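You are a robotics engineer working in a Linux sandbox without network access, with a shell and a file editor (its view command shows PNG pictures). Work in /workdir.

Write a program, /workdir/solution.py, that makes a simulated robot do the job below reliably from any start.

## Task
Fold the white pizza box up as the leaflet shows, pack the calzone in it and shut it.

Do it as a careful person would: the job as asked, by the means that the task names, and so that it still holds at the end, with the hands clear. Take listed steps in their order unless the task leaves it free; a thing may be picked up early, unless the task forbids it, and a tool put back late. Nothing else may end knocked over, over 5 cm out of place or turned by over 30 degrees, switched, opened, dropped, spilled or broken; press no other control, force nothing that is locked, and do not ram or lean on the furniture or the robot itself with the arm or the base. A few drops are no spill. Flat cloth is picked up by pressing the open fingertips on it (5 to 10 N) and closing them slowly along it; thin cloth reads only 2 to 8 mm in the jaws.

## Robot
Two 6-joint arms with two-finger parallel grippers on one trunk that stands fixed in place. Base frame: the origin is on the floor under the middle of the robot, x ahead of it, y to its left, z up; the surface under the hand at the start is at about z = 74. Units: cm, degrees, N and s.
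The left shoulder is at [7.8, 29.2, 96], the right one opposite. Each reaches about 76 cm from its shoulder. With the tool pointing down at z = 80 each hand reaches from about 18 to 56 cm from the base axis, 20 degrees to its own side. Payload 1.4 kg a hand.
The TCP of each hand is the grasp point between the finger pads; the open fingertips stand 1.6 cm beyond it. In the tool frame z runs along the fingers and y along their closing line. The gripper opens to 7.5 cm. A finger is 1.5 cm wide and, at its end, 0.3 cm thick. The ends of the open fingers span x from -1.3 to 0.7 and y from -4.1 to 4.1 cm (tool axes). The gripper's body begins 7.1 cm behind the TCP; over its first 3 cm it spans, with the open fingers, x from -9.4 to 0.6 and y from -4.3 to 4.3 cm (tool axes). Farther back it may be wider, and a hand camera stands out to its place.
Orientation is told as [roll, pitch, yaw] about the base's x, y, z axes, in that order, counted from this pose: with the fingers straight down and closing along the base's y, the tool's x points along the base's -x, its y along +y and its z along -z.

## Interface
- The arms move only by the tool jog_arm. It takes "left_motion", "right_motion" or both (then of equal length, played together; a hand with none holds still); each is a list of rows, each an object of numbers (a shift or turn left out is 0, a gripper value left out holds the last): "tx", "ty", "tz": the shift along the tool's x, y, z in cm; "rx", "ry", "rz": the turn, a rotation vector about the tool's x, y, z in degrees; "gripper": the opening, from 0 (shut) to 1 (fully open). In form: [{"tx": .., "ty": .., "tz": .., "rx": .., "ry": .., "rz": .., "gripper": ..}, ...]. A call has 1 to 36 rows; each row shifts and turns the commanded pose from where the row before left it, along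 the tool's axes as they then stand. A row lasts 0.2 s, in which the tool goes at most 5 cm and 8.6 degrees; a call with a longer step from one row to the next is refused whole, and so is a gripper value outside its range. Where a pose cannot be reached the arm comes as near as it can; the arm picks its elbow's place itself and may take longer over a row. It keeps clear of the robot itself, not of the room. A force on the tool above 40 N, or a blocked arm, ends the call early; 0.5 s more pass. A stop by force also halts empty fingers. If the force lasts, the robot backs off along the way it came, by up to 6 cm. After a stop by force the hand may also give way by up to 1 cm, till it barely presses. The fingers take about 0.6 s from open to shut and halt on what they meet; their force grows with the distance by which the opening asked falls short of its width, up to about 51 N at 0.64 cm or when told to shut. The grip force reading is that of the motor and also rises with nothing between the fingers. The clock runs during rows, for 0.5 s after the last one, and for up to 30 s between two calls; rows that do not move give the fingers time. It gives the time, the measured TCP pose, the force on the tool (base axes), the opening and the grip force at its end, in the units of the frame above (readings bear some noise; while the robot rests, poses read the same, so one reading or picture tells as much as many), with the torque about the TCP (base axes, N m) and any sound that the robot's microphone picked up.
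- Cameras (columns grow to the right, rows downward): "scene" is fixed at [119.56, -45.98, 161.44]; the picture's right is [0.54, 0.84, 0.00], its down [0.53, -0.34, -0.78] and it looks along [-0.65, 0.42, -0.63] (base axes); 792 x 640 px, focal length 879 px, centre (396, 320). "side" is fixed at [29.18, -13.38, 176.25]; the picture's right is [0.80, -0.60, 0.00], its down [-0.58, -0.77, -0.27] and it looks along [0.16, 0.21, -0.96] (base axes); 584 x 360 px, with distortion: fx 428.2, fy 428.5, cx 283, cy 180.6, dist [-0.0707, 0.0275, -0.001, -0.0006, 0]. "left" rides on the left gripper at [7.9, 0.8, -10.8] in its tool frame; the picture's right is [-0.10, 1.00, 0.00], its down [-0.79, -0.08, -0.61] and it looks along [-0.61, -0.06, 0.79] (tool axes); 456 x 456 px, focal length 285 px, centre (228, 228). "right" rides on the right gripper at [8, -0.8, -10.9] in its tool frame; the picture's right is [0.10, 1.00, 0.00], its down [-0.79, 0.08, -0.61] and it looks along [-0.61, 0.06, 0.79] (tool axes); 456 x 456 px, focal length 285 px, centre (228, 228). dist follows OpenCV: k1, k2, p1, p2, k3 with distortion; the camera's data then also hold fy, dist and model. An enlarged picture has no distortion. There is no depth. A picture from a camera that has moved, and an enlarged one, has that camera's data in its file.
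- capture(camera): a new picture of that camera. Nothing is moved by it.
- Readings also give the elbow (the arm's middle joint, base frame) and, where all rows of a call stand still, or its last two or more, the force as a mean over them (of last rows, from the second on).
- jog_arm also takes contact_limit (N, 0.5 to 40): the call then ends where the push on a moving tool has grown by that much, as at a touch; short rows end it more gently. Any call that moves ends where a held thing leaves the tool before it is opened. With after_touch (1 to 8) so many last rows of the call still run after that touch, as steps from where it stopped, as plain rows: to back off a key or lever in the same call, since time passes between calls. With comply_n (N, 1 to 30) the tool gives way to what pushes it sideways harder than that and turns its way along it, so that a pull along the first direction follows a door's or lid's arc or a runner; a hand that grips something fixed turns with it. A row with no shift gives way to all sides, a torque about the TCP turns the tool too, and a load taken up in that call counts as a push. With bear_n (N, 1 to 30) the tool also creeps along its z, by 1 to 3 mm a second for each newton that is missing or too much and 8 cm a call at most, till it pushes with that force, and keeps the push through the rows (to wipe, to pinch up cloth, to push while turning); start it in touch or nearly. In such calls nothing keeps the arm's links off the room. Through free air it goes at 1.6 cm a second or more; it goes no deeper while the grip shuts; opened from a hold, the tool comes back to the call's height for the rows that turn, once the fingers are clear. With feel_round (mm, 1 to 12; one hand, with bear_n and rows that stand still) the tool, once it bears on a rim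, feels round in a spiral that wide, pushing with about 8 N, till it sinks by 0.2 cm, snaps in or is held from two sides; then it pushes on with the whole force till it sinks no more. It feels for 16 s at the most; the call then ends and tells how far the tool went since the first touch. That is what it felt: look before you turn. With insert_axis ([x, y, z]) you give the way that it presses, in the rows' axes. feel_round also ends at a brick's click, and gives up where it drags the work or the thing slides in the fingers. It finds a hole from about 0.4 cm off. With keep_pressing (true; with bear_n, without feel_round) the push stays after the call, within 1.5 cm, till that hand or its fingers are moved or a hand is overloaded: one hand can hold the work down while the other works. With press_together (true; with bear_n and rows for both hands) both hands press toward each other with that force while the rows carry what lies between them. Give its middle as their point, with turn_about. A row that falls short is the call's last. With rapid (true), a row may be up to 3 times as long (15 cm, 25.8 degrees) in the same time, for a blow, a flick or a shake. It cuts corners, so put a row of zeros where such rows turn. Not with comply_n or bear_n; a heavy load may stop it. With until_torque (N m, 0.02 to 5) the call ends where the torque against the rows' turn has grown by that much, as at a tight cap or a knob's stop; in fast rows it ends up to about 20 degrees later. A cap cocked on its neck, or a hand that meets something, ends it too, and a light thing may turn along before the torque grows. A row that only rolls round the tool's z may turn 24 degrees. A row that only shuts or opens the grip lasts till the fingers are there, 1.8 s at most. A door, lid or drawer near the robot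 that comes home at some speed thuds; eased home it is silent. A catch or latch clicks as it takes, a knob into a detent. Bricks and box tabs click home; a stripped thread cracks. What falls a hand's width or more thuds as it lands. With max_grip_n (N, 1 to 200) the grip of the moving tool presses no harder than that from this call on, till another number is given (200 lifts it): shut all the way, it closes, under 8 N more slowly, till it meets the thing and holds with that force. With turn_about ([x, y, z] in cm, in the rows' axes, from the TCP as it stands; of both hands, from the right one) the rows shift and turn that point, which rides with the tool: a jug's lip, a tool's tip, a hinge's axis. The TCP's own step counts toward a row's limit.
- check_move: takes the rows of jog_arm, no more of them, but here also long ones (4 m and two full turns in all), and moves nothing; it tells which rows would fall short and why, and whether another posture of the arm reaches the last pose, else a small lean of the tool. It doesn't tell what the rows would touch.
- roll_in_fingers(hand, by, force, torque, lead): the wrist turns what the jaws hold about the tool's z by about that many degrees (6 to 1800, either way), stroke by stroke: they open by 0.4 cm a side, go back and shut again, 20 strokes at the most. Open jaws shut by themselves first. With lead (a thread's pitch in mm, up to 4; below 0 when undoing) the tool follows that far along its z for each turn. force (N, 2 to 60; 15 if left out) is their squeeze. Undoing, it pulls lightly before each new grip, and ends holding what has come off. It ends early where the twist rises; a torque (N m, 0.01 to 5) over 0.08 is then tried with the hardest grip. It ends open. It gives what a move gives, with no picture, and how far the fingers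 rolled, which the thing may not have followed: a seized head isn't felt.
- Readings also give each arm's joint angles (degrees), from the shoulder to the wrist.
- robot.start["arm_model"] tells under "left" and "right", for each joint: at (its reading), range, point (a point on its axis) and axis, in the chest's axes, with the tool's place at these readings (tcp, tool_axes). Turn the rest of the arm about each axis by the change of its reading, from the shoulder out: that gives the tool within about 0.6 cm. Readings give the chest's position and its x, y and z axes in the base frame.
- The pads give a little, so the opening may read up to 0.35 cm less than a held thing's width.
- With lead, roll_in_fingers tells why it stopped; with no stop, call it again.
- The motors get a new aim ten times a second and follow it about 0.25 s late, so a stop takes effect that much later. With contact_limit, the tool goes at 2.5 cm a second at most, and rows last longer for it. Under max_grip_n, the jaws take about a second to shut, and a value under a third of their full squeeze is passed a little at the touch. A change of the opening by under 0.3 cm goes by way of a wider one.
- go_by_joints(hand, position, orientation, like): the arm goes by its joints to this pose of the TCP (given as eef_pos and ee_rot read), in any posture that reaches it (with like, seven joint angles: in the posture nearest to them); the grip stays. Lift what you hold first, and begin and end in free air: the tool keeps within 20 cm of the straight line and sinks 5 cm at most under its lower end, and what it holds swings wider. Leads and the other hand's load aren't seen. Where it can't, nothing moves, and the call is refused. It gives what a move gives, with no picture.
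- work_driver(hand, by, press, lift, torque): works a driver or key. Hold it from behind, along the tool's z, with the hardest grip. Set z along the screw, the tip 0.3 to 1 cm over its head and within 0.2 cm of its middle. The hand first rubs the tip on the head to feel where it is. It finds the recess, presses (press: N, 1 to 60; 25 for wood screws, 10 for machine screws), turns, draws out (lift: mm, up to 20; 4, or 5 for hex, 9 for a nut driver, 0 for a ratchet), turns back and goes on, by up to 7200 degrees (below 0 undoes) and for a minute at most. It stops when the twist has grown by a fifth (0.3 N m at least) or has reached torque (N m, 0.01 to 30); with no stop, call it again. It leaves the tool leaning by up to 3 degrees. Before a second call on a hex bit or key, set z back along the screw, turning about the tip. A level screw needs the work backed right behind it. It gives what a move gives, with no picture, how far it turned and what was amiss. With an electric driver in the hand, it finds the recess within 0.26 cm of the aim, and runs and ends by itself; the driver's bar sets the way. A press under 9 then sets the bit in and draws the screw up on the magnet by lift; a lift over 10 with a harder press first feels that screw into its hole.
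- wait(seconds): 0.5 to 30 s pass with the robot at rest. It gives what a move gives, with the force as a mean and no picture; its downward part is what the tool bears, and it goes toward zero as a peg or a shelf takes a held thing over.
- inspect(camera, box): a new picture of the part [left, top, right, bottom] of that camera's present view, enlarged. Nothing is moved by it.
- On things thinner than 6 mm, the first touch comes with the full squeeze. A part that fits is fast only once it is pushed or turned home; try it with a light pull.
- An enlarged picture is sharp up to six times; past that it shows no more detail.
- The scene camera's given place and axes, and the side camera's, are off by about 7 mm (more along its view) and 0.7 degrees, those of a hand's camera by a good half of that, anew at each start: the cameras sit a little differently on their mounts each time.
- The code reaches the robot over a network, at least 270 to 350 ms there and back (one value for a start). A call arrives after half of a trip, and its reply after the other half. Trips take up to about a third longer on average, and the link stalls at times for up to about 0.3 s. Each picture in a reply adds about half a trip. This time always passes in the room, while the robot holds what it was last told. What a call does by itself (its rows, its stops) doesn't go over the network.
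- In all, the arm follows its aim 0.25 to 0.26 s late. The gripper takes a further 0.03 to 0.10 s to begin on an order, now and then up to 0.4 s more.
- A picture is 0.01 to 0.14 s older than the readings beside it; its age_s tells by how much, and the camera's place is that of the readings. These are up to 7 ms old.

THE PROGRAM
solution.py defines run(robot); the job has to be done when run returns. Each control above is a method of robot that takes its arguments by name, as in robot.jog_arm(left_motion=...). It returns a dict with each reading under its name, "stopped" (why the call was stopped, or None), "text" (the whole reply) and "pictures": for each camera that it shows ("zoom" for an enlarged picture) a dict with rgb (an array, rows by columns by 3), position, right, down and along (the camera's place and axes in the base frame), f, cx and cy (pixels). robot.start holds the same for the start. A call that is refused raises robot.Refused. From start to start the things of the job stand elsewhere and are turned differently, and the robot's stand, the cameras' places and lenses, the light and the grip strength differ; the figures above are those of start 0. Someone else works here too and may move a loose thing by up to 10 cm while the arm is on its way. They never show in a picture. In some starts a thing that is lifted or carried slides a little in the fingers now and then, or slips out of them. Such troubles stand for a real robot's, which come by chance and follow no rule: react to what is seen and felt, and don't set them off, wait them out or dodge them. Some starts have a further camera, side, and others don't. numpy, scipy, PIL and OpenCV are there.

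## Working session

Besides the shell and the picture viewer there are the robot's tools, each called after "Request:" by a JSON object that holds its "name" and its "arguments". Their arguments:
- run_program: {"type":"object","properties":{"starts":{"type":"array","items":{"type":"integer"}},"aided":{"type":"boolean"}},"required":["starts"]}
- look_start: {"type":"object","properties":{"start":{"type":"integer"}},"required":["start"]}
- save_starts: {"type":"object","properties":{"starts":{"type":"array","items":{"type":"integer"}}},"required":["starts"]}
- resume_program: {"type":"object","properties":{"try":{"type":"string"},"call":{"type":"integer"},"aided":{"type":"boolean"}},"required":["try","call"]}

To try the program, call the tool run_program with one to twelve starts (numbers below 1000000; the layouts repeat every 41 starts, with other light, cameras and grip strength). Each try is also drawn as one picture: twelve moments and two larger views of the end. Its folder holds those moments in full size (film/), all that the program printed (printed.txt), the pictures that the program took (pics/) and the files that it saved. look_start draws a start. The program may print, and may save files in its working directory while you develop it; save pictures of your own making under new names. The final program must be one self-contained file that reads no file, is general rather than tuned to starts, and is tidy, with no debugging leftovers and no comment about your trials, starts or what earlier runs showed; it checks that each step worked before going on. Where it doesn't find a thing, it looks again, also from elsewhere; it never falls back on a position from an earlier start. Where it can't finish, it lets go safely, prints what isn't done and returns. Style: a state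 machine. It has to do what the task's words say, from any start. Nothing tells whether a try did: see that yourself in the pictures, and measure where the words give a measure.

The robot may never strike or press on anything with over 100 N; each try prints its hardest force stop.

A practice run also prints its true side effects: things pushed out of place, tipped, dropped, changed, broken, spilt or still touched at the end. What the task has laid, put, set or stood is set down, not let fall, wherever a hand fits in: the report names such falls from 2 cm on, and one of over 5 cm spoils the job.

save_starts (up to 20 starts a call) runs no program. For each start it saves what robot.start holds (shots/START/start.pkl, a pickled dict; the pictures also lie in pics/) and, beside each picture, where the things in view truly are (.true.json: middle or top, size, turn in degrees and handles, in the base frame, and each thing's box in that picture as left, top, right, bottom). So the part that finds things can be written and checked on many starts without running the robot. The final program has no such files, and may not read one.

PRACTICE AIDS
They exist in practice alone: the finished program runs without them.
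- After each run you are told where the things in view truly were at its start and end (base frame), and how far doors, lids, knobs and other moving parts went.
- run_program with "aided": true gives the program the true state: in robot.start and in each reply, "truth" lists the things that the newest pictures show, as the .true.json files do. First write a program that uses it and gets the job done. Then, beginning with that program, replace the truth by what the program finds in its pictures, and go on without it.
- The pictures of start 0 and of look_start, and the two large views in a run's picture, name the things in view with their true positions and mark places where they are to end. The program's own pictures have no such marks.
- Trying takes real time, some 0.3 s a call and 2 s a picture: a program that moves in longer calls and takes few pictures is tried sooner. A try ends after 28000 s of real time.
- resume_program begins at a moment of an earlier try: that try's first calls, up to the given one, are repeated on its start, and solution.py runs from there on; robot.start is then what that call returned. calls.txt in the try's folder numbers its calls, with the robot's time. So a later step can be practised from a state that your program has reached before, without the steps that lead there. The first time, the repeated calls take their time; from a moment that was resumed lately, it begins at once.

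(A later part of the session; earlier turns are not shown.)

```bash
cd /workdir && cat src/d_hands.py src/e_plan.py
```

```text
# ---------------------------------------------------------------- moving the hands

# The point between the fingertips, the tool's axes, the opening, the force to press with and the spot that presses.
Pose = namedtuple('Pose', 'tip axes gap force spot', defaults=[FINGERTIPS])
FULL_GRIP = 200
SLIPPED = 'left the tool'


def between(a, b, share):
    axes = a.axes @ from_vector(to_vector(a.axes.T @ b.axes) * share)
    return Pose(a.tip + (b.tip - a.tip) * share, axes, b.gap, a.force + (b.force - a.force) * share, b.spot)


def tcp(tip, axes):
    return tip - TIP * axes[..., 2]


class Hands:
    """Takes the fingertips along paths in the room, allowing for the arms' errors and their give."""

    def __init__(self, robot):
        self.robot, self.reply, self.clicks = robot, robot.start, 0
        self.arms = {hand: Arm(robot.start, hand) for hand in HANDS}
        self.aim, self.goal = {}, {}
        for hand in HANDS:
            self.settle(hand, self.opening(hand))

    def note(self, reply):
        if 'left_joint angles' in reply:
            self.reply = reply
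        self.clicks += sum(line.count('click') for line in reply['text'].splitlines() if line.startswith('heard'))
        return reply

    def read(self, hand):
        return self.arms[hand].angles(self.reply[f'{hand}_joint angles'])

    def joints(self, hand):
        return self.read(hand) + self.arms[hand].error(self.read(hand))

    def pose(self, hand):
        return self.arms[hand].pose(self.joints(hand))

    def opening(self, hand):
        return self.reply[f'{hand}_grip_width']

    def shells(self, hand):
        return self.arms[hand].shells(self.joints(hand), self.opening(hand), self.goal[hand].force)

    def settle(self, hand, gap=None):
        """Take the place where a free hand has come to rest as the one that it is told to be at."""
        self.aim[hand] = self.arms[hand].pose(self.read(hand))
        self.goal[hand] = Pose(*self.pose(hand), self.goal[hand].gap if gap is None else gap, NO_FORCE)

    def wait(self, seconds):
        for part in np.diff(np.r_[np.arange(0, seconds, 30), seconds]):
            self.note(self.robot.wait(seconds=float(max(part, 0.5))))

    def play(self, paths, pace=3.0, **options):
        """Take one hand or both through lists of poses, at up to pace cm a row. Tells why they stopped short."""
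        last = {hand: self.goal[hand] for hand in paths}
        steps = {hand: [] for hand in paths}
        for poses in zip(*paths.values()):
            count = max(self.rows_for(last[hand], pose, pace) for hand, pose in zip(paths, poses))
            for hand, pose in zip(paths, poses):
                steps[hand] += [between(last[hand], pose, k / count) for k in range(1, count + 1)]
                last[hand] = pose
        rows = self.rows(steps)
        self.goal.update(last)
        for first in range(0, len(rows[next(iter(rows))]), 36):
            reply = self.note(self.robot.jog_arm(
                **{f'{hand}_motion': rows[hand][first:first + 36] for hand in rows}, **options))
            trouble = reply['stopped'] or ('out of reach' if 'out of reach' in reply['text'] else None)
            if trouble:
                for hand in paths:
                    self.settle(hand, self.opening(hand))
                return trouble
        return None

    def move(self, hand, path, pace=3.0, **options):
        trouble = self.play({hand: path}, pace, **options)
        if trouble and SLIPPED in trouble:
            trouble = self.play({hand: path[-1:]}, pace, **options)
        if trouble and SLIPPED not in trouble:
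            raise Trouble(f'the {hand} hand was stopped: {trouble}')

    def track(self, paths, most=8.0, pace=1.5, free=NO_FORCE, **options):
        """Follow paths against a load, pushing the harder (by up to most N) the more the fingertips lag.

        Along the direction free the paths' own force is kept. Gives each hand's lag at the end.
        """
        across = np.eye(3) - np.outer(free, free)
        extra, lags = dict.fromkeys(paths, NO_FORCE), {}
        for poses in zip(*paths.values()):
            for _ in range(3):
                trouble = self.play({hand: [pose._replace(force=pose.force + extra[hand])]
                                     for hand, pose in zip(paths, poses)}, pace, **options)
                if trouble and SLIPPED not in trouble:
                    raise Trouble(f'a hand was stopped: {trouble}')
                for hand, pose in zip(paths, poses):
                    lags[hand] = across @ (pose.tip - self.pose(hand)[0])
                    push = extra[hand] + 0.7 * np.linalg.solve(self.arms[hand].give(self.joints(hand)), lags[hand])
                    push = across @ push
                    extra[hand] = push * min(1, most / (np.linalg.norm(push) + 1e-9))
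                if max(np.linalg.norm(lag) for lag in lags.values()) < 0.55:
                    break
        return lags

    @staticmethod
    def rows_for(a, b, pace):
        shift = max(np.linalg.norm(b.tip - a.tip), np.linalg.norm(tcp(b.tip, b.axes) - tcp(a.tip, a.axes)))
        swing = np.linalg.norm(to_vector(a.axes.T @ b.axes))
        return int(max(shift / pace, swing / min(8, 3.5 * pace), np.linalg.norm(b.force - a.force) / 4)) + 1

    def command(self, hand, pose):
        arm = self.arms[hand]
        return Pose(*arm.pose(arm.told(arm.solve(pose.tip, pose.axes)[0], pose.force, pose.spot)), pose.gap, NO_FORCE)

    def rows(self, steps):
        rows = {hand: [] for hand in steps}
        aims = {hand: [self.command(hand, pose) for pose in poses] for hand, poses in steps.items()}
        for poses in zip(*aims.values()):
            begin = {hand: Pose(*self.aim[hand], 0, NO_FORCE) for hand in steps}
            count = max(self.rows_for(begin[hand], pose, 4.8) for hand, pose in zip(steps, poses))
            for hand, pose in zip(steps, poses):
                for k in range(1, count + 1):
                    (tip, axes), new = self.aim[hand], between(begin[hand], pose, k / count)
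                    step = np.r_[axes.T @ (tcp(new.tip, new.axes) - tcp(tip, axes)), to_vector(axes.T @ new.axes),
                                 np.clip(pose.gap / JAWS, 0, 1)]
                    rows[hand].append(dict(zip(('tx', 'ty', 'tz', 'rx', 'ry', 'rz', 'gripper'), step.round(4).tolist())))
                    self.aim[hand] = new.tip, new.axes
        return rows


# ---------------------------------------------------------------- planning

BEAM = Block(np.array([2.3, 0, 82.0]), np.eye(3), np.array([14.3, 43, 3.0]))
MAST = Block(np.array([-1.0, 0, 110.0]), np.eye(3), np.array([5, 5, 25.0]))
COLUMN = 8.5
ARM_ROOM = 1.5
ON_HAND = FINGER_BALLS + len(PALM)
# Ways to do one stroke: tips[way, moment], axes[way, moment], gaps[moment], forces[moment] and cost[way].
Ways = namedtuple('Ways', 'tips axes gaps forces cost')
ASIDE = np.r_[level(np.arange(0, 360, 45)), [Z]]
BULKY = FINGER_BALLS + np.array([4, 5, 8, 9, 10, 11, 13])


class Plan:
    """One of the ways, as one arm would take it."""

    def __init__(self, cost, arm, ways, q, balls):
        self.cost, self.arm, self.hand, self.ways, self.q, self.balls = cost, arm, arm.name, ways, q, balls

    @cached_property
    def path(self):
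        return [Pose(*pose) for pose in zip(*self.arm.pose(self.q), self.ways.gaps, self.ways.forces)]

    @cached_property
    def shells(self):
        return self.arm.shells(self.q, self.ways.gaps, self.ways.forces)


def block_gap(points, blocks):
    """The distance of each point from the nearest block."""
    gap = np.full(points.shape[:-1], 99.0)
    for block in blocks:
        beyond = np.abs((points - block.middle) @ block.axes) - block.half
        gap = np.minimum(gap, np.linalg.norm(np.maximum(beyond, 0), axis=-1) + np.minimum(beyond.max(-1), 0))
    return gap


def trunk_gap(balls):
    return (block_gap(balls, [BEAM, MAST]) - RADII - 1.0)[..., :-2].min(-1)


def clearance(balls, things, card, swept=()):
    """By how much an arm has more room than it needs: from the robot, the table, other things and the card.

    The fingers alone may come near the swept card.
    """
    room = np.minimum(block_gap(balls, card), block_gap(balls, things) - 1.0) - RADII
    room = np.minimum(room, trunk_gap(balls)[..., None])
    body = np.minimum(block_gap(balls, swept), balls[..., 2] - TABLE) - RADII - 0.4
    own = np.linalg.norm(balls[..., :ON_HAND, None, :] - balls[..., None, -7:, :], axis=-1) - RADII[:ON_HAND, None]
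    return np.minimum(np.minimum(room.min(-1), body[..., FINGER_BALLS:].min(-1)), own.min((-1, -2)) - 5.5)


def clear_of(ways, cards, spare=0.3):
    """Those of the ways on which the hand stays clear of the card, which is given as blocks for each moment."""
    axes = np.broadcast_to(ways.axes, ways.tips.shape + (3,))
    balls = hand_balls(ways.tips, axes, ways.gaps)
    room = np.min([(block_gap(balls[:, k], card) - RADII[:ON_HAND]).min(-1) for k, card in enumerate(cards)], 0)
    good = room > spare
    return ways._replace(tips=ways.tips[good], axes=axes[good], cost=(ways.cost + np.maximum(1.3 - room, 0) ** 2)[good])


def leaning(toward, degrees):
    """The fingers' direction when their tips lean from straight down toward a level direction."""
    degrees = np.asarray(degrees, float)[..., None]
    return -Z * cos(degrees) + toward * sin(degrees)


def attitudes(leans, bearings=12, rolls=12):
    """Tool axes that lean by these angles to all sides, rolled all the way round."""
    pointing = [leaning(level(b), lean) for lean in leans for b in np.arange(0, 360, 360 / bearings if lean else 360)]
    return tool(np.array(pointing)[:, None], level(np.arange(0, 360, 360 / rolls))).reshape(-1, 3, 3)


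def lean_of(axes):
    return np.degrees(np.arccos(np.clip(-axes[..., 2, 2], -1, 1)))


def bulge(axes, direction):
    """How far the end of the shut fingers stands out from its middle in a direction."""
    x, y, _ = np.moveaxis(np.abs(apply(inverse(axes), direction)), -1, 0)
    return 0.75 * x + 0.3 * y


def overhang(axes, direction):
    """By how many degrees the flank of the shut fingers that faces this way draws back from their tip."""
    edges = unit([(0, 0.25, -1), (0, -0.25, -1), (-0.84, 0.25, -1), (-0.84, -0.25, -1)])
    return -np.degrees(np.arcsin((apply(inverse(axes), direction) @ edges.T).max(-1)))


def feasible(arm, ways, things, card, swept=(), most=40):
    """The best ways that one arm can take, as plans."""
    q, room = arm.solve(ways.tips, np.broadcast_to(ways.axes, ways.tips.shape + (3,)))
    room = np.where(np.abs(np.diff(q, axis=1)).max((1, 2), initial=0) < 60, room.min(1), -1)
    cost = ways.cost + 0.02 * np.maximum(14 - room, 0) ** 2
    good = np.flatnonzero((room > 3) & np.isfinite(cost))
    good = good[np.argsort(cost[good])][:max(400, most)]
    balls = arm.balls(q[good], ways.gaps)
    clear = clearance(balls, things, card, swept).min(1, initial=9)
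    told = arm.balls(arm.told(q[good][clear > 0], ways.forces), ways.gaps)
    clear[clear > 0] = np.minimum(clear[clear > 0], trunk_gap(told).min(1, initial=9) - 0.5)
    hardest = np.linalg.norm(ways.forces, axis=-1).argmax()
    strain = np.abs(arm.strain(q[good, hardest], ways.forces[hardest])).max(-1)
    cost = cost[good] + 0.4 * np.maximum(1.5 - clear, 0) ** 2 + 0.4 * np.maximum(strain - MOST_STRAIN + 2, 0) ** 2
    return [Plan(cost[k], arm, ways, q[good[k]], balls[k]) for k in np.argsort(cost) if clear[k] > 0][:most]


def crowding(gaps):
    """The cost of two arms coming this near."""
    return np.where(gaps > ARM_ROOM, 0.25 * np.maximum(4.5 - gaps, 0) ** 2, np.inf)


def best_pair(these, those, moments, extra=0.0):
    """The best two plans, one from each list, that keep the arms apart; the second's moments match the first's."""
    best = (np.inf, None, None)
    if not these or not those:
        return best
    a, b = (np.array([plan.balls[:, None, BULKY] for plan in plans]) for plans in (these, those))
    costs = np.add.outer([plan.cost for plan in these], [plan.cost for plan in those]) + extra
    rough = np.min([arm_gap(a[:, None, k], b[:, moments[k]], RADII[BULKY])
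                    for k in np.linspace(0, len(moments) - 1, 5).round().astype(int)], 0)
    least = costs + crowding(rough)
    for i, j in zip(*np.unravel_index(np.argsort(least, None)[:150], least.shape)):
        if least[i, j] + 0.3 >= best[0]:
            break
        cost = costs[i, j] + crowding(arm_gap(these[i].shells, those[j].shells[moments]).min())
        if cost < best[0]:
            best = (cost, these[i], those[j])
    return best


def route(arm, begin, end, gap, things, card, other, margin):
    """Joint angles that lead from one posture to another with this much room to spare, or None."""
    def legs(a, b):
        return a[..., None, :] + (b - a)[..., None, :] * np.linspace(0, 1, 14)[:, None]

    def room(q):
        shells = arm.shells(q, gap)
        balls = shells[..., 0, :, :]
        return np.min([clearance(balls, things, card), trunk_gap(shells[..., 1, :, :]), arm.outreach(q),
                       arm_gap(shells, other) - ARM_ROOM, balls[..., :FINGER_BALLS, 2].min(-1) - TABLE - 1], 0)

    def free(a, b):
        a, b = np.broadcast_arrays(a, b)
        q = legs(a, b)
        tips = arm.pose(q)[0]
        need = margin
        for place, spare in zip(places, spares):
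            need = np.minimum(need, spare - 0.3 + margin / 10 * np.linalg.norm(tips - place, axis=-1))
        return (room(q) >= need).all(-1)

    (places, attitude), spares = arm.pose(np.array([begin, end])), room(np.array([begin, end]))
    if spares[1] < -1:
        return None
    if free(begin, end):
        return [end]
    random = np.random.default_rng(0)
    for spread in (12, 25, 45):
        stops = begin + (end - begin) * random.uniform(-0.1, 1.1, (160, 1)) + random.normal(0, spread, (160, 6))
        stops = np.clip(stops - [0, spread / 2, 0, 0, 0, 0], *(arm.limits + [8, -8]).T)
        stops[:, 2] = np.maximum(stops[:, 2], 25)
        near, inside = arm.solve(places[:, None] + (ASIDE + Z) * spread / 4, attitude[:, None])
        stops = np.r_[stops, near[inside > 4]]
        stops = stops[room(stops) > 3]
        stops = stops[np.argsort(np.linalg.norm(stops - begin, axis=1) + np.linalg.norm(stops - end, axis=1))][:100]
        out, home = free(begin, stops), free(stops, end)
        if (out & home).any():
            return [stops[out & home][0], end]
        for first in stops[out][:10]:
            onward = stops[home][:12][free(first, stops[home][:12])]
            if len(onward):
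                return [first, onward[0], end]
    return None


def leaflet_blocks(place):
    """The leaflet's leaning sheet and the prop behind it."""
    axes, foot = turn(Z, place[2]), np.r_[place[:2], TABLE]
    return [Block(foot + axes @ [0, -2.5, 13.2], axes @ turn(X, -27), np.array([21, 0.4, 14.9])),
            Block(foot + axes @ [0, 4.8, 8], axes, np.array([21, 4.9, 8]))]


def board_blocks(place):
    """The serving board, and the calzone however it lies on it."""
    axes, foot = turn(Z, place[2]), np.r_[place[:2], TABLE]
    return [Block(foot, axes, np.array([10, 6, 1.2])), Block(foot, axes, np.array([6, 5, 4.2]))]


class Roads:
    """The places (x, y, yaw) that the box can be slid to, the effort that each takes, and the ways there."""
    STEP = np.array([3, 3, 6])
    EFFORT = np.array([0.1, 0.1, 0.04])

    def __init__(self, box, things, on_table):
        start, self.angles = numbers_of(box)[:3], box.angles
        first = np.r_[(start[:2] - (18, -30)) // 3, 0].astype(int)
        places = start + (np.moveaxis(np.indices((18, 25, 60)), 0, -1) - first) * self.STEP
        floor = np.moveaxis(np.mgrid[-30:120, -80:90, TABLE:TABLE + 1], 0, -1)[:, :, 0]
        low = np.minimum(block_gap(floor + Z, things) - 2.0, np.linalg.norm(floor[..., :2], axis=-1) - COLUMN - 1.5)
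        rooms = np.float32([low, np.minimum(low, block_gap(floor + Z * 6, [BEAM]) - 1.5)])
        rim = (box.rim() - box.middle) @ inverse(turn(Z, places[0, 0, :, 2] - box.yaw))
        x, y = (np.int16(np.round(places[..., k, None] + rim[..., k] - floor[0, 0, k])) for k in (0, 1))
        middles = places * [1, 1, 0]
        room = np.min([rooms[np.int8(rim[..., 2] > 3), x, y].min(-1), on_table(middles) - 4,
                       on_table(middles + level(places[..., 2] + 90) * 7) - 7], 0)
        free = room > min(room[tuple(first)], -0.5) - 0.3
        self.places, self.room = places[free], room[free]
        numbers = np.where(free, np.cumsum(free).reshape(free.shape) - 1, -1)
        padded, links = np.pad(numbers, ((1, 1), (1, 1), (0, 0)), constant_values=-1), []
        for step in itertools.product((-1, 0, 1), repeat=3):
            ends = np.roll(padded, step, (0, 1, 2))[1:-1, 1:-1][free]
            effort = np.linalg.norm(step * self.STEP * self.EFFORT) * (1 + 1.5 * np.maximum(0.5 - self.room, 0))
            links.append(np.c_[effort, ends, numbers[free]][ends >= 0])
        effort, *ends = np.concatenate(links).T
        graph = coo_matrix((effort, np.int32(ends)), shape=[free.sum()] * 2)
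        self.efforts, self.before = dijkstra(graph, indices=numbers[tuple(first)], return_predecessors=True)

    def box(self, k):
        return Box(self.places[k], wrap(self.places[k, 2]), self.angles)

    def apart(self, box):
        """How far each place is from that of a box, as the effort of a straight move."""
        return np.linalg.norm(wrap(self.places - numbers_of(box)[:3]) * self.EFFORT, axis=1)

    def to(self, goal):
        """The box at each stop on the way to the place nearest to a goal."""
        k, road = np.argmin(self.apart(goal) + 99 * np.isinf(self.efforts)), []
        while k >= 0:
            road, k = [self.box(k)] + road, self.before[k]
        return road
```

```bash
cd /workdir && cat src/f_work.py
```

```text
# ---------------------------------------------------------------- working with one hand while the other holds

PIN_FORCE = 16.0
SLIDE_FORCE = 9.0
HOVER = 8.5
EASY = 5.5
PARKING = np.array([(swing, -22, 100, 70, 90, 0) for swing in (0, 20, 40, 60, 80)], float)
# The box before a stroke, the ways to do it, the ways to hold the card down meanwhile, the panels that the
# fingers may touch, the room that those sweep, and the points under which the table has to be.
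Stroke = namedtuple('Stroke', 'box ways pins touched swept borne near', defaults=[()])


def pin_ways(spots, costs):
    """Shut fingers come down on one of some spots of the card and press on it."""
    axes = attitudes((0, 20, 40), 8, 6)
    tips = spots[:, None] + Z * bulge(axes, -Z)[:, None]
    tips = tips[:, :, None] + Z * np.array([HOVER, 3, 0, 0])[:, None]
    cost = np.asarray(costs)[:, None] + (lean_of(axes) / 35) ** 2
    return Ways(tips.reshape(-1, 4, 3), np.tile(axes, (len(spots), 1, 1))[:, None], np.zeros(4),
                -Z * np.array([0, 0, 0, PIN_FORCE])[:, None], cost.ravel())


def carry_ways(road, name):
    """The jaws take a standing wall, set it upright and draw the box along a road by it."""
    heights = np.r_[HOVER - 2.5, 0, 0, [0.4] * (len(road) - 1), 0, 0, HOVER - 2.5][:, None]
    gaps = np.r_[4, 4, [0] * (len(road) + 1), 3, 3]
    places, tilts, flips = np.array(list(itertools.product((0, -3.5, 3.5), range(-40, 41, 10), (1, -1)))).T[..., None]
    stops = [box.folded({name: 92}) for box in road[:1] * 2 + road + road[-1:] * 3]
    axes, shifts = (np.array(part) for part in zip(*(box.frame(name) for box in stops)))
    hinge, out = PANELS[name].hinge, PANELS[name].out
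    along = np.cross(out, Z)
    tips = shifts + apply(axes, (hinge + out * 2.6 + along * places)[:, None]) + Z * heights
    axes = axes @ tool(along * sin(tilts) - out * cos(tilts), Z * flips)[:, None]
    return Ways(tips, axes, gaps, np.zeros((len(stops), 3)), ((places / 5) ** 2 + (tilts / 35) ** 2)[:, 0])


class Bench:
    """Both arms at work on the box, among the things that are to stay as they are."""

    def __init__(self, hands):
        self.hands, self.arms = hands, hands.arms
        self.box = self.leaflet = self.board = self.edge = self.pin = None
        self.whim, self.random = 0.0, np.random.default_rng(0)

    @property
    def things(self):
        return leaflet_blocks(self.leaflet) + board_blocks(self.board)

    def travel(self, hand, end, gap, grip=FULL_GRIP, polite=True):
        """Take a free hand to a posture; the other makes way if it has to and can."""
        hands, arm, other = self.hands, self.arms[hand], OTHER[hand]

        def find(margin):
            return route(arm, hands.joints(hand), end, gap, self.things, self.box.blocks(), hands.shells(other), margin)

        stops = find(3.0)
        if stops is None and polite and not (self.pin and self.pin.hand == other):
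            self.park(other, arm.shells(np.linspace(hands.joints(hand), end, 6), gap), False)
            stops = find(3.0)
        stops = stops or find(1.5) or find(0.3)
        if stops is None:
            raise Trouble(f'no clear way for the {hand} arm')
        path, last = [], hands.joints(hand)
        for stop in stops:
            count = int(np.abs(stop - last).max() / 3) + 2
            path += [Pose(*arm.pose(q), gap, NO_FORCE) for q in np.linspace(last, stop, count)[1:]]
            last = stop
        hands.settle(hand)
        hands.move(hand, thinned(path), 4.5, max_grip_n=grip)
        hands.settle(hand)

    def park(self, hand, shells, polite=True):
        """Draw an arm up and back, well clear of these shells of the other."""
        if self.pin and self.pin.hand == hand:
            self.unpin()
        arm, gap = self.arms[hand], self.hands.goal[hand].gap
        places = PARKING * [1 if hand == 'left' else -1, 1, 1, 1, 1, 1]
        room = np.minimum(arm_gap(arm.shells(places, gap)[:, None], shells).min(1) - 6,
                          clearance(arm.balls(places, gap), self.things, self.box.blocks()))
        place = places[np.argmax(np.minimum(room, 3) - np.abs(places[:, 0]) / 60)]
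        if np.abs(self.hands.joints(hand) - place).max() > 8:
            self.travel(hand, place, gap, polite=polite)

    def approach(self, plan):
        self.travel(plan.hand, plan.q[0], plan.path[0].gap)

    def on_table(self, points):
        """How far points lie inside the table's near edge."""
        return points @ self.edge[0] - self.edge[1]

    def choose(self, stroke):
        """The cost of a stroke, the best plan for it, and that for the hand that holds the card down."""
        best, card = (np.inf, None, None), stroke.box.blocks(stroke.touched)
        borne = self.on_table(stroke.borne).min(-1) > 1
        if not borne.any():
            return best
        whims = self.whim * self.random.random(len(stroke.ways.cost))
        ways = stroke.ways._replace(cost=np.where(borne, stroke.ways.cost + whims, np.inf))
        if stroke.pins:
            tipping = (self.on_table(stroke.pins.tips[:, -1]) < 2) & (stroke.pins.forces[-1, 2] < 0)
            holds = stroke.pins._replace(cost=np.where(tipping, np.inf, stroke.pins.cost))
        for hand in HANDS:
            works = feasible(self.arms[hand], ways, self.things, card, stroke.swept, 30)
            if works and works[0].cost < best[0]:
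                choice = (works[0].cost, works[0], None)
                if stroke.pins:
                    pins = feasible(self.arms[OTHER[hand]], holds, self.things, stroke.near or stroke.box.blocks(), most=600)
                    moments = np.arange(len(stroke.pins.gaps) - len(stroke.ways.gaps), len(stroke.pins.gaps))
                    choice = best_pair(works, pins, np.maximum(moments, 3))
                best = min(best, choice, key=lambda choice: choice[0])
        return best

    def better_place(self, rate):
        """The best place for the box, by rate(box, limit) and the effort to take it there; None if it may stay."""
        best, goal = rate(self.box, np.inf), None
        if best < EASY:
            return None
        roads = Roads(self.box, self.things, self.on_table)
        efforts = roads.efforts + self.whim * self.random.random(len(roads.efforts)) + np.maximum(-roads.room, 0) * 3 + 1
        tried = np.where(roads.efforts > 0, roads.apart(self.box), 0)
        for spacing in (0.75, 0.4):
            for k in np.argsort(efforts):
                if efforts[k] + 1 >= best:
                    break
                if tried[k] >= spacing:
                    tried = np.minimum(tried, roads.apart(roads.box(k)))
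                    cost = rate(roads.box(k), best - efforts[k]) + efforts[k]
                    if cost < best:
                        best, goal = cost, roads.box(k)
            if np.isfinite(best):
                return goal
        raise Trouble('there is no place for the box where the arms reach it')

    def rate(self, strokes, box, limit):
        """The cost of the hardest of these strokes on a box, as far as it is under the limit."""
        worst = 0
        for stroke in strokes:
            worst = max(worst, self.choose(stroke(box))[0])
            if worst >= limit:
                break
        return worst

    def carry_plans(self, road):
        """A plan for one hand to draw the box along a road by a standing wall."""
        plans = []
        for name in ('left side', 'right side', 'front wall'):
            if abs(self.box.angles[name] - 90) < 24:
                ways = carry_ways(road, name)
                ways = ways._replace(cost=ways.cost + self.whim * self.random.random(len(ways.cost)))
                plans += [plan for hand in HANDS for plan in feasible(self.arms[hand], ways, self.things, [])
                          if clears(plan, road[:1] * 2 + road[-1:] * 2, [name, 'wall top', 'inner wall'])]
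        return sorted(plans, key=lambda plan: plan.cost)[:1]

    def make_way(self, plan):
        """Park the other arm if it is near the path of this plan."""
        if arm_gap(plan.shells, self.hands.shells(OTHER[plan.hand])).min() < 7:
            self.park(OTHER[plan.hand], plan.shells)

    def slide_plans(self, road):
        """Plans for both hands to press on the card, well apart, and take it along a road."""
        stops = road[:1] * 3 + road + road[-1:] * 2
        heights = np.r_[HOVER, 3, [0] * (len(road) + 2), HOVER]
        forces = -Z * SLIDE_FORCE * np.r_[0, 0, 0, [1] * len(road), 0, 0][:, None]
        axes = attitudes((0, 20, 40), 8, 6)
        spots = np.array(list(itertools.product((-4.5, 0, 4.5), (-5, 0, 5))) + [
            (u, v) for v, name in ((-12, 'front wall'), (12, 'back wall')) for u in (-4, 4)
            if abs(self.box.angles[name]) < 4])
        tracks = np.stack([box.at(*spots.T, CARD) for box in stops], 1)
        tracks = tracks[self.on_table(tracks).min(1) > 2]
        tips = (tracks + Z * heights[:, None])[:, None] + Z * bulge(axes, -Z)[:, None, None]
        ways = Ways(tips.reshape(-1, len(stops), 3), np.tile(axes, (len(tracks), 1, 1))[:, None], np.zeros(len(stops)),
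                    forces, np.tile((lean_of(axes) / 35) ** 2, len(tracks)))
        plans = [[plan for plan in feasible(self.arms[hand], ways, self.things, [], most=150) if clears(plan, stops)]
                 for hand in HANDS]
        if not all(plans):
            return None
        left, right = (np.array([plan.balls[2, 0] for plan in side]) for side in plans)
        apart = np.linalg.norm(left[:, None] - right, axis=-1)
        cost, *pair = best_pair(*plans, np.arange(len(stops)), np.where(apart > 9, np.maximum(4 - apart / 4, 0) ** 2, np.inf))
        return pair if np.isfinite(cost) else None

    def unpin(self):
        if self.pin:
            pin, self.pin = self.pin, None
            if arm_gap(pin.shells, self.hands.shells(OTHER[pin.hand])).min() < ARM_ROOM:
                self.pin = pin
                self.park(OTHER[pin.hand], pin.shells)
                self.pin = None
            self.hands.play({pin.hand: pin.path[2::-1]})
            self.hands.settle(pin.hand)


def clears(plan, stops, touched=()):
    """Whether an arm that moves with the box from stop to stop is clear of its other panels, at both ends."""
    return all((block_gap(plan.balls[k], stops[k].blocks(touched)) - RADII).min() > 0.2 for k in (1, -2))


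def with_drag(path):
    """A path for sliding, with the force that the table's friction takes."""
    return [pose._replace(force=pose.force + unit(pose.tip - last.tip) * 0.5 * SLIDE_FORCE)
            for last, pose in zip(path, path[1:])]


def thinned(path):
    """Every pose of a dense path that a row at full speed would end on."""
    kept = [path[0]]
    for pose, after in zip(path[1:], path[2:]):
        if Hands.rows_for(kept[-1], after, 4.5) > 1:
            kept.append(pose)
    return kept + path[-1:]
```

```bash
cd /workdir && cat src/g_folds.py
```

```text
# ---------------------------------------------------------------- strokes on the card

HEEL_TILT = 26


def ray(out, fold, degrees):
    """The way that a panel points from its crease when it is folded so far."""
    degrees = np.asarray(degrees, float)[..., None]
    return out * cos(degrees) + fold * sin(degrees)


def pinch_ways(box, name, places=(0, -3, 3)):
    """One fingertip presses on the card while the other pinches a flat panel's edge up, which breaks its crease."""
    hinge, out, _ = box.crease(name)
    along = np.cross(out, Z)
    rolls = np.array([-3, -3, -3, -3, 0, 15, 30, 45, 45, 45, 0])
    rises = np.array([HOVER, 2, 0, 0, 0, 0, 0, 0, 0.5, 2.5, HOVER])
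    forces = -Z * np.array([0, 0, 0, 18, 18, 18, 18, 18, 0, 0, 0])[:, None]
    tips, axes, cost = [], [], []
    for place, tilt, flip in itertools.product(places, range(-40, 41, 10), (1, -1)):
        upright = tool(leaning(along, tilt), out * flip)
        middle = hinge + along * place + out * (width(name) + 0.6 - JAWS / 2) + Z * 0.75 * abs(sin(tilt))
        inner = middle - out * JAWS / 2 + Z * CARD / 2
        rolled = turn(along, np.maximum(rolls, 0) * (rises < HOVER))
        tips.append(inner + apply(rolled, middle - inner) + Z * rises[:, None] + out * np.r_[[0] * 9, 1, 2][:, None])
        axes.append(turn(along, rolls) @ upright)
        cost.append((tilt / 25) ** 2 + (place / 5) ** 2)
    return Ways(np.array(tips), np.array(axes), np.full(len(rolls), JAWS), forces, np.array(cost))


def sweep_ways(box, name, top, push, places=(0, -3, 3)):
    """Shut fingers take the raised edge of a panel up on their flank, and then over its crease with their tip."""
    hinge, out, _ = box.crease(name)
    edge, begin = width(name), box.angles[name]
    axes = attitudes((15, 25, 35, 45, 55))
    wedge = overhang(axes, -out)
    axes, wedge = axes[wedge > 0], wedge[wedge > 0]
    angles = np.r_[[begin] * 4, np.arange(begin, top - 8, 13), top]
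    rays, normals = ray(out, Z, angles), ray(out, Z, angles + 90)
    flank = np.maximum(angles, 90 - wedge[:, None])
    facing = ray(out, Z, flank + 90)
    lap = np.clip(edge * sin(begin) - 0.45 - bulge(axes, -Z), 0.3, 1.2)[:, None] + 0 * angles
    tips = hinge + rays * edge - ray(out, Z, flank) * lap[..., None] - normals * CARD / 2
    tips = tips - facing * bulge(axes[:, None], facing)[..., None]
    tips[:, :4] += out * np.array([1.8, 1.8, 1.3, 0.3])[:, None] + Z * np.array([HOVER - 1, 2, 0, 0])[:, None]
    forces = normals * np.interp(angles, (begin, begin + 20), (1, push))[:, None]
    forces = (forces - rays * np.interp(angles, (35, 80), (2.0, 0))[:, None]) * (np.arange(len(angles)) > 3)[:, None]
    tips = tips + (np.cross(out, Z) * np.array(places)[:, None])[:, None, None]
    cost = ((wedge - 10) / 15) ** 2 + (lean_of(axes) / 45) ** 2 + (np.array(places)[:, None] / 5) ** 2
    return Ways(tips.reshape(-1, len(forces), 3), np.tile(axes, (len(places), 1, 1))[:, None], np.zeros(len(forces)),
                forces, cost.ravel())


def ear_ways(box, name, top=158, push=2.0):
    """A fingertip takes an ear round low down, where its push does not tip the side wall over."""
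    hinge, out, fold = box.crease(name)
    up = np.cross(out, fold) * np.sign(np.cross(out, fold)[2])
    angles = np.r_[[min(box.angles[name], 60)] * 3, np.linspace(min(box.angles[name], 60), top, 11), top, top]
    backs = np.r_[2.2, 2.2, 1.6, [0] * 11, 1.5, 2.5]
    normals, rays = ray(out, fold, angles + 90), ray(out, fold, angles)
    contact = hinge + rays * 4.4 + up * 1.5
    contact[:, 2] = TABLE + np.maximum(contact[:, 2] - TABLE - 0.3, 1.2) + np.r_[HOVER, 2.5, [0] * 12, 0.5, HOVER - 1]
    base = attitudes((0, 15, 30, 45), 8, 12)[:, None]
    wanted = np.interp(angles, (60, 100, 130), (-18, -12, 0))
    tilt = np.zeros((len(base), len(angles)))
    spindles = np.cross(-up, normals)
    for _ in range(4):
        axes = Rotation.from_rotvec(np.radians(tilt)[..., None].reshape(-1, 1) * np.tile(spindles, (len(base), 1)))
        axes = axes.as_matrix().reshape(tilt.shape + (3, 3)) @ base
        tilt = np.maximum(tilt + wanted - overhang(axes, normals), 0)
    behind = CARD / 2 + backs + bulge(axes, normals) + 3.8 * np.tan(np.radians(np.maximum(-overhang(axes, normals), 0)))
    tips = contact - normals * behind[..., None] + Z * bulge(axes, -Z)[..., None]
    forces = normals * push * (backs == 0)[:, None]
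    cost = (lean_of(axes).max(1) / 40) ** 2 + (tilt.max(1) / 40) ** 2
    cost += (np.minimum(overhang(axes, normals), 0) ** 2).mean(1) / 12 ** 2
    return Ways(tips, axes, np.zeros(len(angles)), forces, cost)


def inner_edge(box, wall, top, inner):
    """The middle of the inner wall's edge, with the three front creases folded so far."""
    axes, shift = box.folded({'front wall': wall, 'wall top': top, 'inner wall': inner}).frame('inner wall')
    return shift + axes @ [0, -20.37, -CARD / 2]


def raise_ways(box, places=(0, -3, 3)):
    """Shut fingers wedge in deep under the inner wall and lift the front wall by it."""
    wall, top, inner = (box.angles[name] for name in FRONT)
    stages = [(wall, top, inner)] * 4 + [(wall, top + 5, max(inner + 5, 39 - top))]
    stages += [(angle, top + 10, max(inner + 10, np.interp(angle, (0, 22), (34, 50)) - top))
               for angle in (6, 13, 22, 35, 50, 65, 80, 92) if angle > wall + 3]
    walls, slopes = np.array(stages)[:, 0], np.sum(stages, 1)
    axes = attitudes((15, 25, 35, 45, 55))
    wedge = overhang(axes, box.v)
    axes, wedge = axes[wedge > 8], wedge[wedge > 8]
    flank = np.maximum(slopes, 90 - wedge[:, None])
    facing = ray(-box.v, Z, flank + 90)
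    edges = np.array([inner_edge(box, *stage) for stage in stages])
    lap = (edges[:, 2] - TABLE - 0.5 - bulge(axes, -Z)[:, None]) / sin(np.minimum(flank, 90))
    tips = edges - ray(-box.v, Z, flank) * np.minimum(lap, 4.0)[..., None]
    tips -= facing * bulge(axes[:, None], facing)[..., None]
    tips[:, :4] += -box.v * np.array([1.8, 1.8, 1.3, 0.3])[:, None] + Z * np.array([HOVER, 2, 0, 0])[:, None]
    forces = ray(-box.v, Z, walls + 110) * np.interp(walls, (0, 13), (2, 4.5))[:, None]
    forces[:5] = 0
    tips = tips + (box.u * np.array(places)[:, None])[:, None, None]
    cost = ((wedge - 22) / 15) ** 2 + (lean_of(axes) / 45) ** 2 + (np.array(places)[:, None] / 5) ** 2
    return Ways(tips.reshape(-1, len(forces), 3), np.tile(axes, (len(places), 1, 1))[:, None], np.zeros(len(forces)),
                forces, cost.ravel())


def roll_ways(box):
    """One finger rolls the inner wall over the ears and down; then the other closes in on the front wall.

    The hand works near one end of the wall and is tilted, so that its heel comes down on the other end at last.
    """
    flank = max(box.angles['front wall'] + box.bend, 80)
    touch = inner_edge(box, *(box.angles[name] for name in FRONT)) - ray(-box.v, Z, flank) * 2.3
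    clear = touch - ray(-box.v, Z, flank + 90) * 2.2
    # The leading fingertip's v and height, the lean of the tool, the opening, and the push inward and downward.
    vs, heights, leans, gaps, inward, downward = np.array([
        (-9.0, 7.8, 26, 4.1, 1.5, 0), (-7.0, 7.6, 26, 4.1, 2, 0), (-5.6, 6.6, 24, 4.1, 3, 1), (-5.6, 5.3, 18, 4.0, 3, 3),
        (-6.0, 4.2, 10, 3.4, 3, 3), (-6.8, 3.2, 4, 2.5, 3, 3), (-7.7, 2.5, 0, 1.5, 3, 3), (-8.3, 2.2, 0, 0, 2, 2),
        (-8.7, 2.0, 0, 0, 0, 10)]).T
    leads = np.concatenate([[clear + Z * 5, clear + Z * 2, clear, touch], box.at(0, vs, heights)])
    leans, gaps = np.r_[[leans[0]] * 4, leans], np.r_[[gaps[0]] * 4, gaps]
    closing = ray(box.v, Z, leans)
    forces = np.concatenate([np.zeros((4, 3)), box.v * inward[:, None] - Z * downward[:, None]])
    tips = leads - closing * gaps[:, None] / 2
    return Ways(np.array([tips + box.u * 5 * s for s in (1, -1)]),
                np.array([tool(leaning(box.v, leans), -closing * s) @ turn(Y, HEEL_TILT) for s in (1, -1)]),
                gaps, forces, np.zeros(2))


def spots_on(box, us, vs, best, more=()):
    us, vs = np.array(list(itertools.product(us, vs)) + list(more)).T
    return pin_ways(box.at(us, vs, CARD), (np.hypot(us - best[0], vs - best[1]) / 8) ** 2)


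def middle_of(box):
    return box.at(np.array([-5, 5]), 0)


def pinch(box, name):
    hinge, out, _ = box.crease(name)
    ways = pinch_ways(box, name)
    ways = clear_of(ways, [box.blocks(carried_by(name))] * len(ways.gaps), 0.8)
    return Stroke(box, ways, None, carried_by(name), (), hinge + out * np.array([[-2], [width(name) + 1]]))


def side_sweep(box, name, top):
    s = PANELS[name].out[0]
    return Stroke(box, sweep_ways(box, name, top, 5), spots_on(box, [s, -s, -3 * s], [-5, 0, 5], (-2 * s, 0)),
                  carried_by(name), (), middle_of(box))


def ear_sweep(box, name):
    side = PANELS[name].parent
    s, e = PANELS[side].out[0], PANELS[name].out[1]
    pins = spots_on(box, [-4.5, 0, 4.5], [-5 * e, 0, 4 * e], (0, 0), [(-4 * s, 12 * e), (-4, -12 * e), (4, -12 * e)])
    return Stroke(box, ear_ways(box, name), pins, carried_by(side), (), middle_of(box))


def front_pins(box):
    return spots_on(box, [-4, 0, 4], [1, 3, 5], (0, 2))


def front_raise(box):
    touched = FRONT + ['left front ear', 'right front ear']
    return Stroke(box, raise_ways(box), front_pins(box), touched, (), middle_of(box))


def front_roll(box):
    touched = FRONT + ['left front ear', 'right front ear', 'left side', 'right side']
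    borne = np.array([np.r_[middle_of(box), [box.at(-6 * s, -7)]] for s in (1, -1)])
    return Stroke(box, roll_ways(box), front_pins(box), touched, (), borne)


def uprighting(box, name):
    return Stroke(box, carry_ways([box], name), None, carried_by(name), (), middle_of(box))


def lid_sweep(box, name, top):
    out = PANELS[name].out
    middle = PANELS[name].hinge - out * 9.5
    spots = [(middle + out * a + np.cross(out, Z) * b)[:2] for a in (-3, 0, 1.5) for b in (-4, 0, 4)]
    pins = spots_on(box, [], [], middle[:2], spots)
    return Stroke(box, sweep_ways(box, name, top, 5), pins, [name], (), box.at(*np.array([middle, PANELS[name].hinge]).T))


def lid_stages(box, slopes):
    """The box with its lid at these slopes: the back wall rises first, then the lid's own crease gives."""
    wall, lid = box.angles['back wall'], box.angles['lid']
    return [box.folded({'back wall': min(slope - lid, 90), 'lid': max(lid, slope - 90)})
            for slope in np.maximum(slopes, wall + lid)]


def hoist_ways(box, top=58):
    """The jaws take a standing wing and lift the lid by it; the wing turns between the pads."""
    slopes = np.maximum(np.r_[0, 0, 0, np.linspace(0, top, 7)[1:], top, top], box.slope)
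    stages = lid_stages(box, slopes)
    gaps = np.r_[3, 3, [0] * 7, 2.5, 2.5]
    tips, axes, cost = [], [], []
    for side, far, first, last, flip in itertools.product(SIDES, (21.5, 24), range(-40, 21, 15), range(-20, 31, 10), (1, -1)):
        frames = [stage.frame(f'{side} lid wing') for stage in stages]
        poses = np.array([tool(leaning(box.v, lean), normal[:, 2] * flip) for lean, (normal, _) in
                          zip(np.interp(slopes, (0, top), (first, last)), frames)])
        way = np.array([shift + normal @ [10.2 * SIDES[side], far, 0] for normal, shift in frames])
        way[0] += Z * (HOVER - 1)
        way[-1] -= poses[-1][:, 2] * 4
        tips.append(way)
        axes.append(poses)
        cost.append((first / 35) ** 2 + (last / 60) ** 2)
    ways = Ways(np.array(tips), np.array(axes), gaps, np.zeros((len(slopes), 3)), np.array(cost))
    return clear_of(ways, [stage.blocks(['left lid wing', 'right lid wing']) for stage in stages], 0)


# The slope of the lid; v and height of the tucking fingertip; how far up its flank the flap's edge lies; its push.
TUCK = np.array([(154, -11.4, 6.9, 2, 0), (154, -10.0, 6.9, 3, 1), (154, -8.5, 6.9, 2, 2), (155, -7.3, 6.9, 1.5, 2),
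                 (159, -7.2, 6.8, 0.6, 2), (163, -7.1, 6.7, 0, 2), (166, -7.3, 6.6, 0, 2), (170, -7.6, 6.6, 0, 1.5),
                 (172, -10.5, 7.2, 0, 0), (176, -12, 8, 0, 0), (180, -13, 10, 0, 0), (180, -13, 12, 0, 0)])


def push_ways(box, places=(0, -3, 3)):
    """Shut fingers come from behind the lid and push it shut, with their flank on its edge and then with their tip."""
    begin = box.slope
    slopes = np.r_[[begin] * 3, np.arange(begin, TUCK[0, 0] - 4, 10), TUCK[0, 0], TUCK[:, 0]]
    edges = np.array([shift + axes @ [0, 31.79, -CARD / 2] for axes, shift in
                      (stage.frame('lid') for stage in lid_stages(box, slopes))])
    axes = attitudes((15, 25, 35, 45, 55))
    wedge = overhang(axes, -box.v)
    axes, wedge = axes[wedge > 10], wedge[wedge > 10]
    flank = np.maximum(slopes, 90 - wedge[:, None])
    facing = ray(box.v, Z, flank + 90)
    tips = edges - ray(box.v, Z, flank) * np.minimum(edges[:, 2:] - TABLE - 1.2, 3.5) - facing * bulge(axes[:, None], facing)[..., None]
    behind = np.maximum((box.outline('lid flap') @ box.v).max() + 2.2 - tips[:, 0] @ box.v, 3)
    tips[:, :3] += box.v * (behind[:, None] * [1, 1, 0] + [0.5, 0, 1.2])[..., None] + Z * np.array([8, 0, 0])[:, None]
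    tips[:, -1] += Z * 7
    forces = ray(box.v, Z, slopes + 90) * np.r_[0, 0, 0, 0, [1.2] * (len(slopes) - 6), 6, 0][:, None]
    tips = tips + (box.u * np.array(places)[:, None])[:, None, None]
    cost = ((wedge - 30) / 25) ** 2 + (lean_of(axes) / 45) ** 2 + (np.array(places)[:, None] / 4) ** 2
    return clear_of(Ways(tips.reshape(-1, len(forces), 3), np.tile(axes, (len(places), 1, 1))[:, None],
                         np.zeros(len(forces)), forces, cost.ravel()), [box.blocks()] * 2)


def tuck_ways(box):
    """Shut fingertips back the front wall while the lid comes over; then their flank bends its flap in behind that wall."""
    _, vs, heights, laps, pushes = np.r_[[(0, -13.5, 10.5, 0, 0), (0, -12.3, 3.2, 0, 0), (0, -9.9, 3.2, 0, 0),
                                          (0, -9.4, 3.2, 0, 0)], TUCK].T
    axes = attitudes((15, 25, 35, 45, 55))
    wedge = overhang(axes, box.v)
    axes, wedge = axes[(wedge > 8) & (wedge < 32)], wedge[(wedge > 8) & (wedge < 32)]
    ahead = laps * np.tan(np.radians(wedge))[:, None] - bulge(axes, box.v)[:, None]
    return Ways(box.at(0, vs + ahead, heights), axes[:, None], np.zeros(len(vs)), box.v * pushes[:, None],
                ((wedge - 20) / 12) ** 2 + (lean_of(axes) / 45) ** 2)


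def hoist(box):
    return Stroke(box, hoist_ways(box), spots_on(box, [-4, 0, 4], [-4, -1, 2], (0, -1)), carried_by('lid'), (),
                  middle_of(box), lid_stages(box, [65])[0].blocks())


def shut(box):
    return Stroke(box, push_ways(box), tuck_ways(box), carried_by('lid'), (), middle_of(box),
                  box.blocks(FRONT))


BOARD = 1.2
# Where the calzone lies: the middle of its underside, and the bearing of its length.
Lie = namedtuple('Lie', 'foot yaw')


def calzone_block(calzone):
    return Block(calzone.foot + Z * 1.5, turn(Z, calzone.yaw), np.array([6.2, 2.8, 1.5]))


def pick_ways(calzone):
    """The jaws come down on both long sides of the calzone, and lift it."""
    choices = np.array(list(itertools.product((0, -1.5, 1.5), (0, -12, 12), range(-60, 61, 10), range(-24, 25, 6), (0, 180))))
    place, skew, tilt, lean, flip = choices.T
    axes = turn(Z, calzone.yaw + skew) @ turn(X, lean) @ turn(Y, tilt) @ turn(Z, flip) @ DOWN
    low = 0.35 + JAWS / 2 * np.abs(axes[:, 2, 1]) + 0.75 * np.abs(axes[:, 2, 0])
    tips = calzone.foot + level(calzone.yaw) * place[:, None] + Z * low[:, None] + axes[..., 2] * [0.8, 0.8, 0]
    back = unit(Z - axes[..., 2])
    tips = np.stack([tips + back * 7.5, tips + back * 3, tips, tips + back * 8], 1)
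    cost = (place / 2) ** 2 + (skew / 14) ** 2 + (tilt / 45) ** 2 + (lean / 9) ** 2
    return Ways(tips, axes[:, None], np.full(4, JAWS), np.zeros((4, 3)), cost)


def put_ways(box, grip, calzone):
    """The calzone, which lay there when it was gripped so, goes down on the base in any direction."""
    rolls = turn(Z, np.arange(0, 360, 10))
    spots = box.at(0, np.array([0, -1.2, 1.2]), CARD)
    tips = spots[:, None] + apply(rolls, grip.tip - calzone.foot)
    tips = tips[:, :, None] + Z * np.array([9.5, 2, 0, 0, 9.5])[:, None]
    axes = np.tile(rolls @ grip.axes, (len(spots), 1, 1))[:, None]
    return Ways(tips.reshape(-1, 5, 3), axes, np.array([5.5, 5.5, 5.5, JAWS, JAWS]), np.zeros((5, 3)),
                np.repeat([0, 0.5, 0.5], len(rolls)))
```

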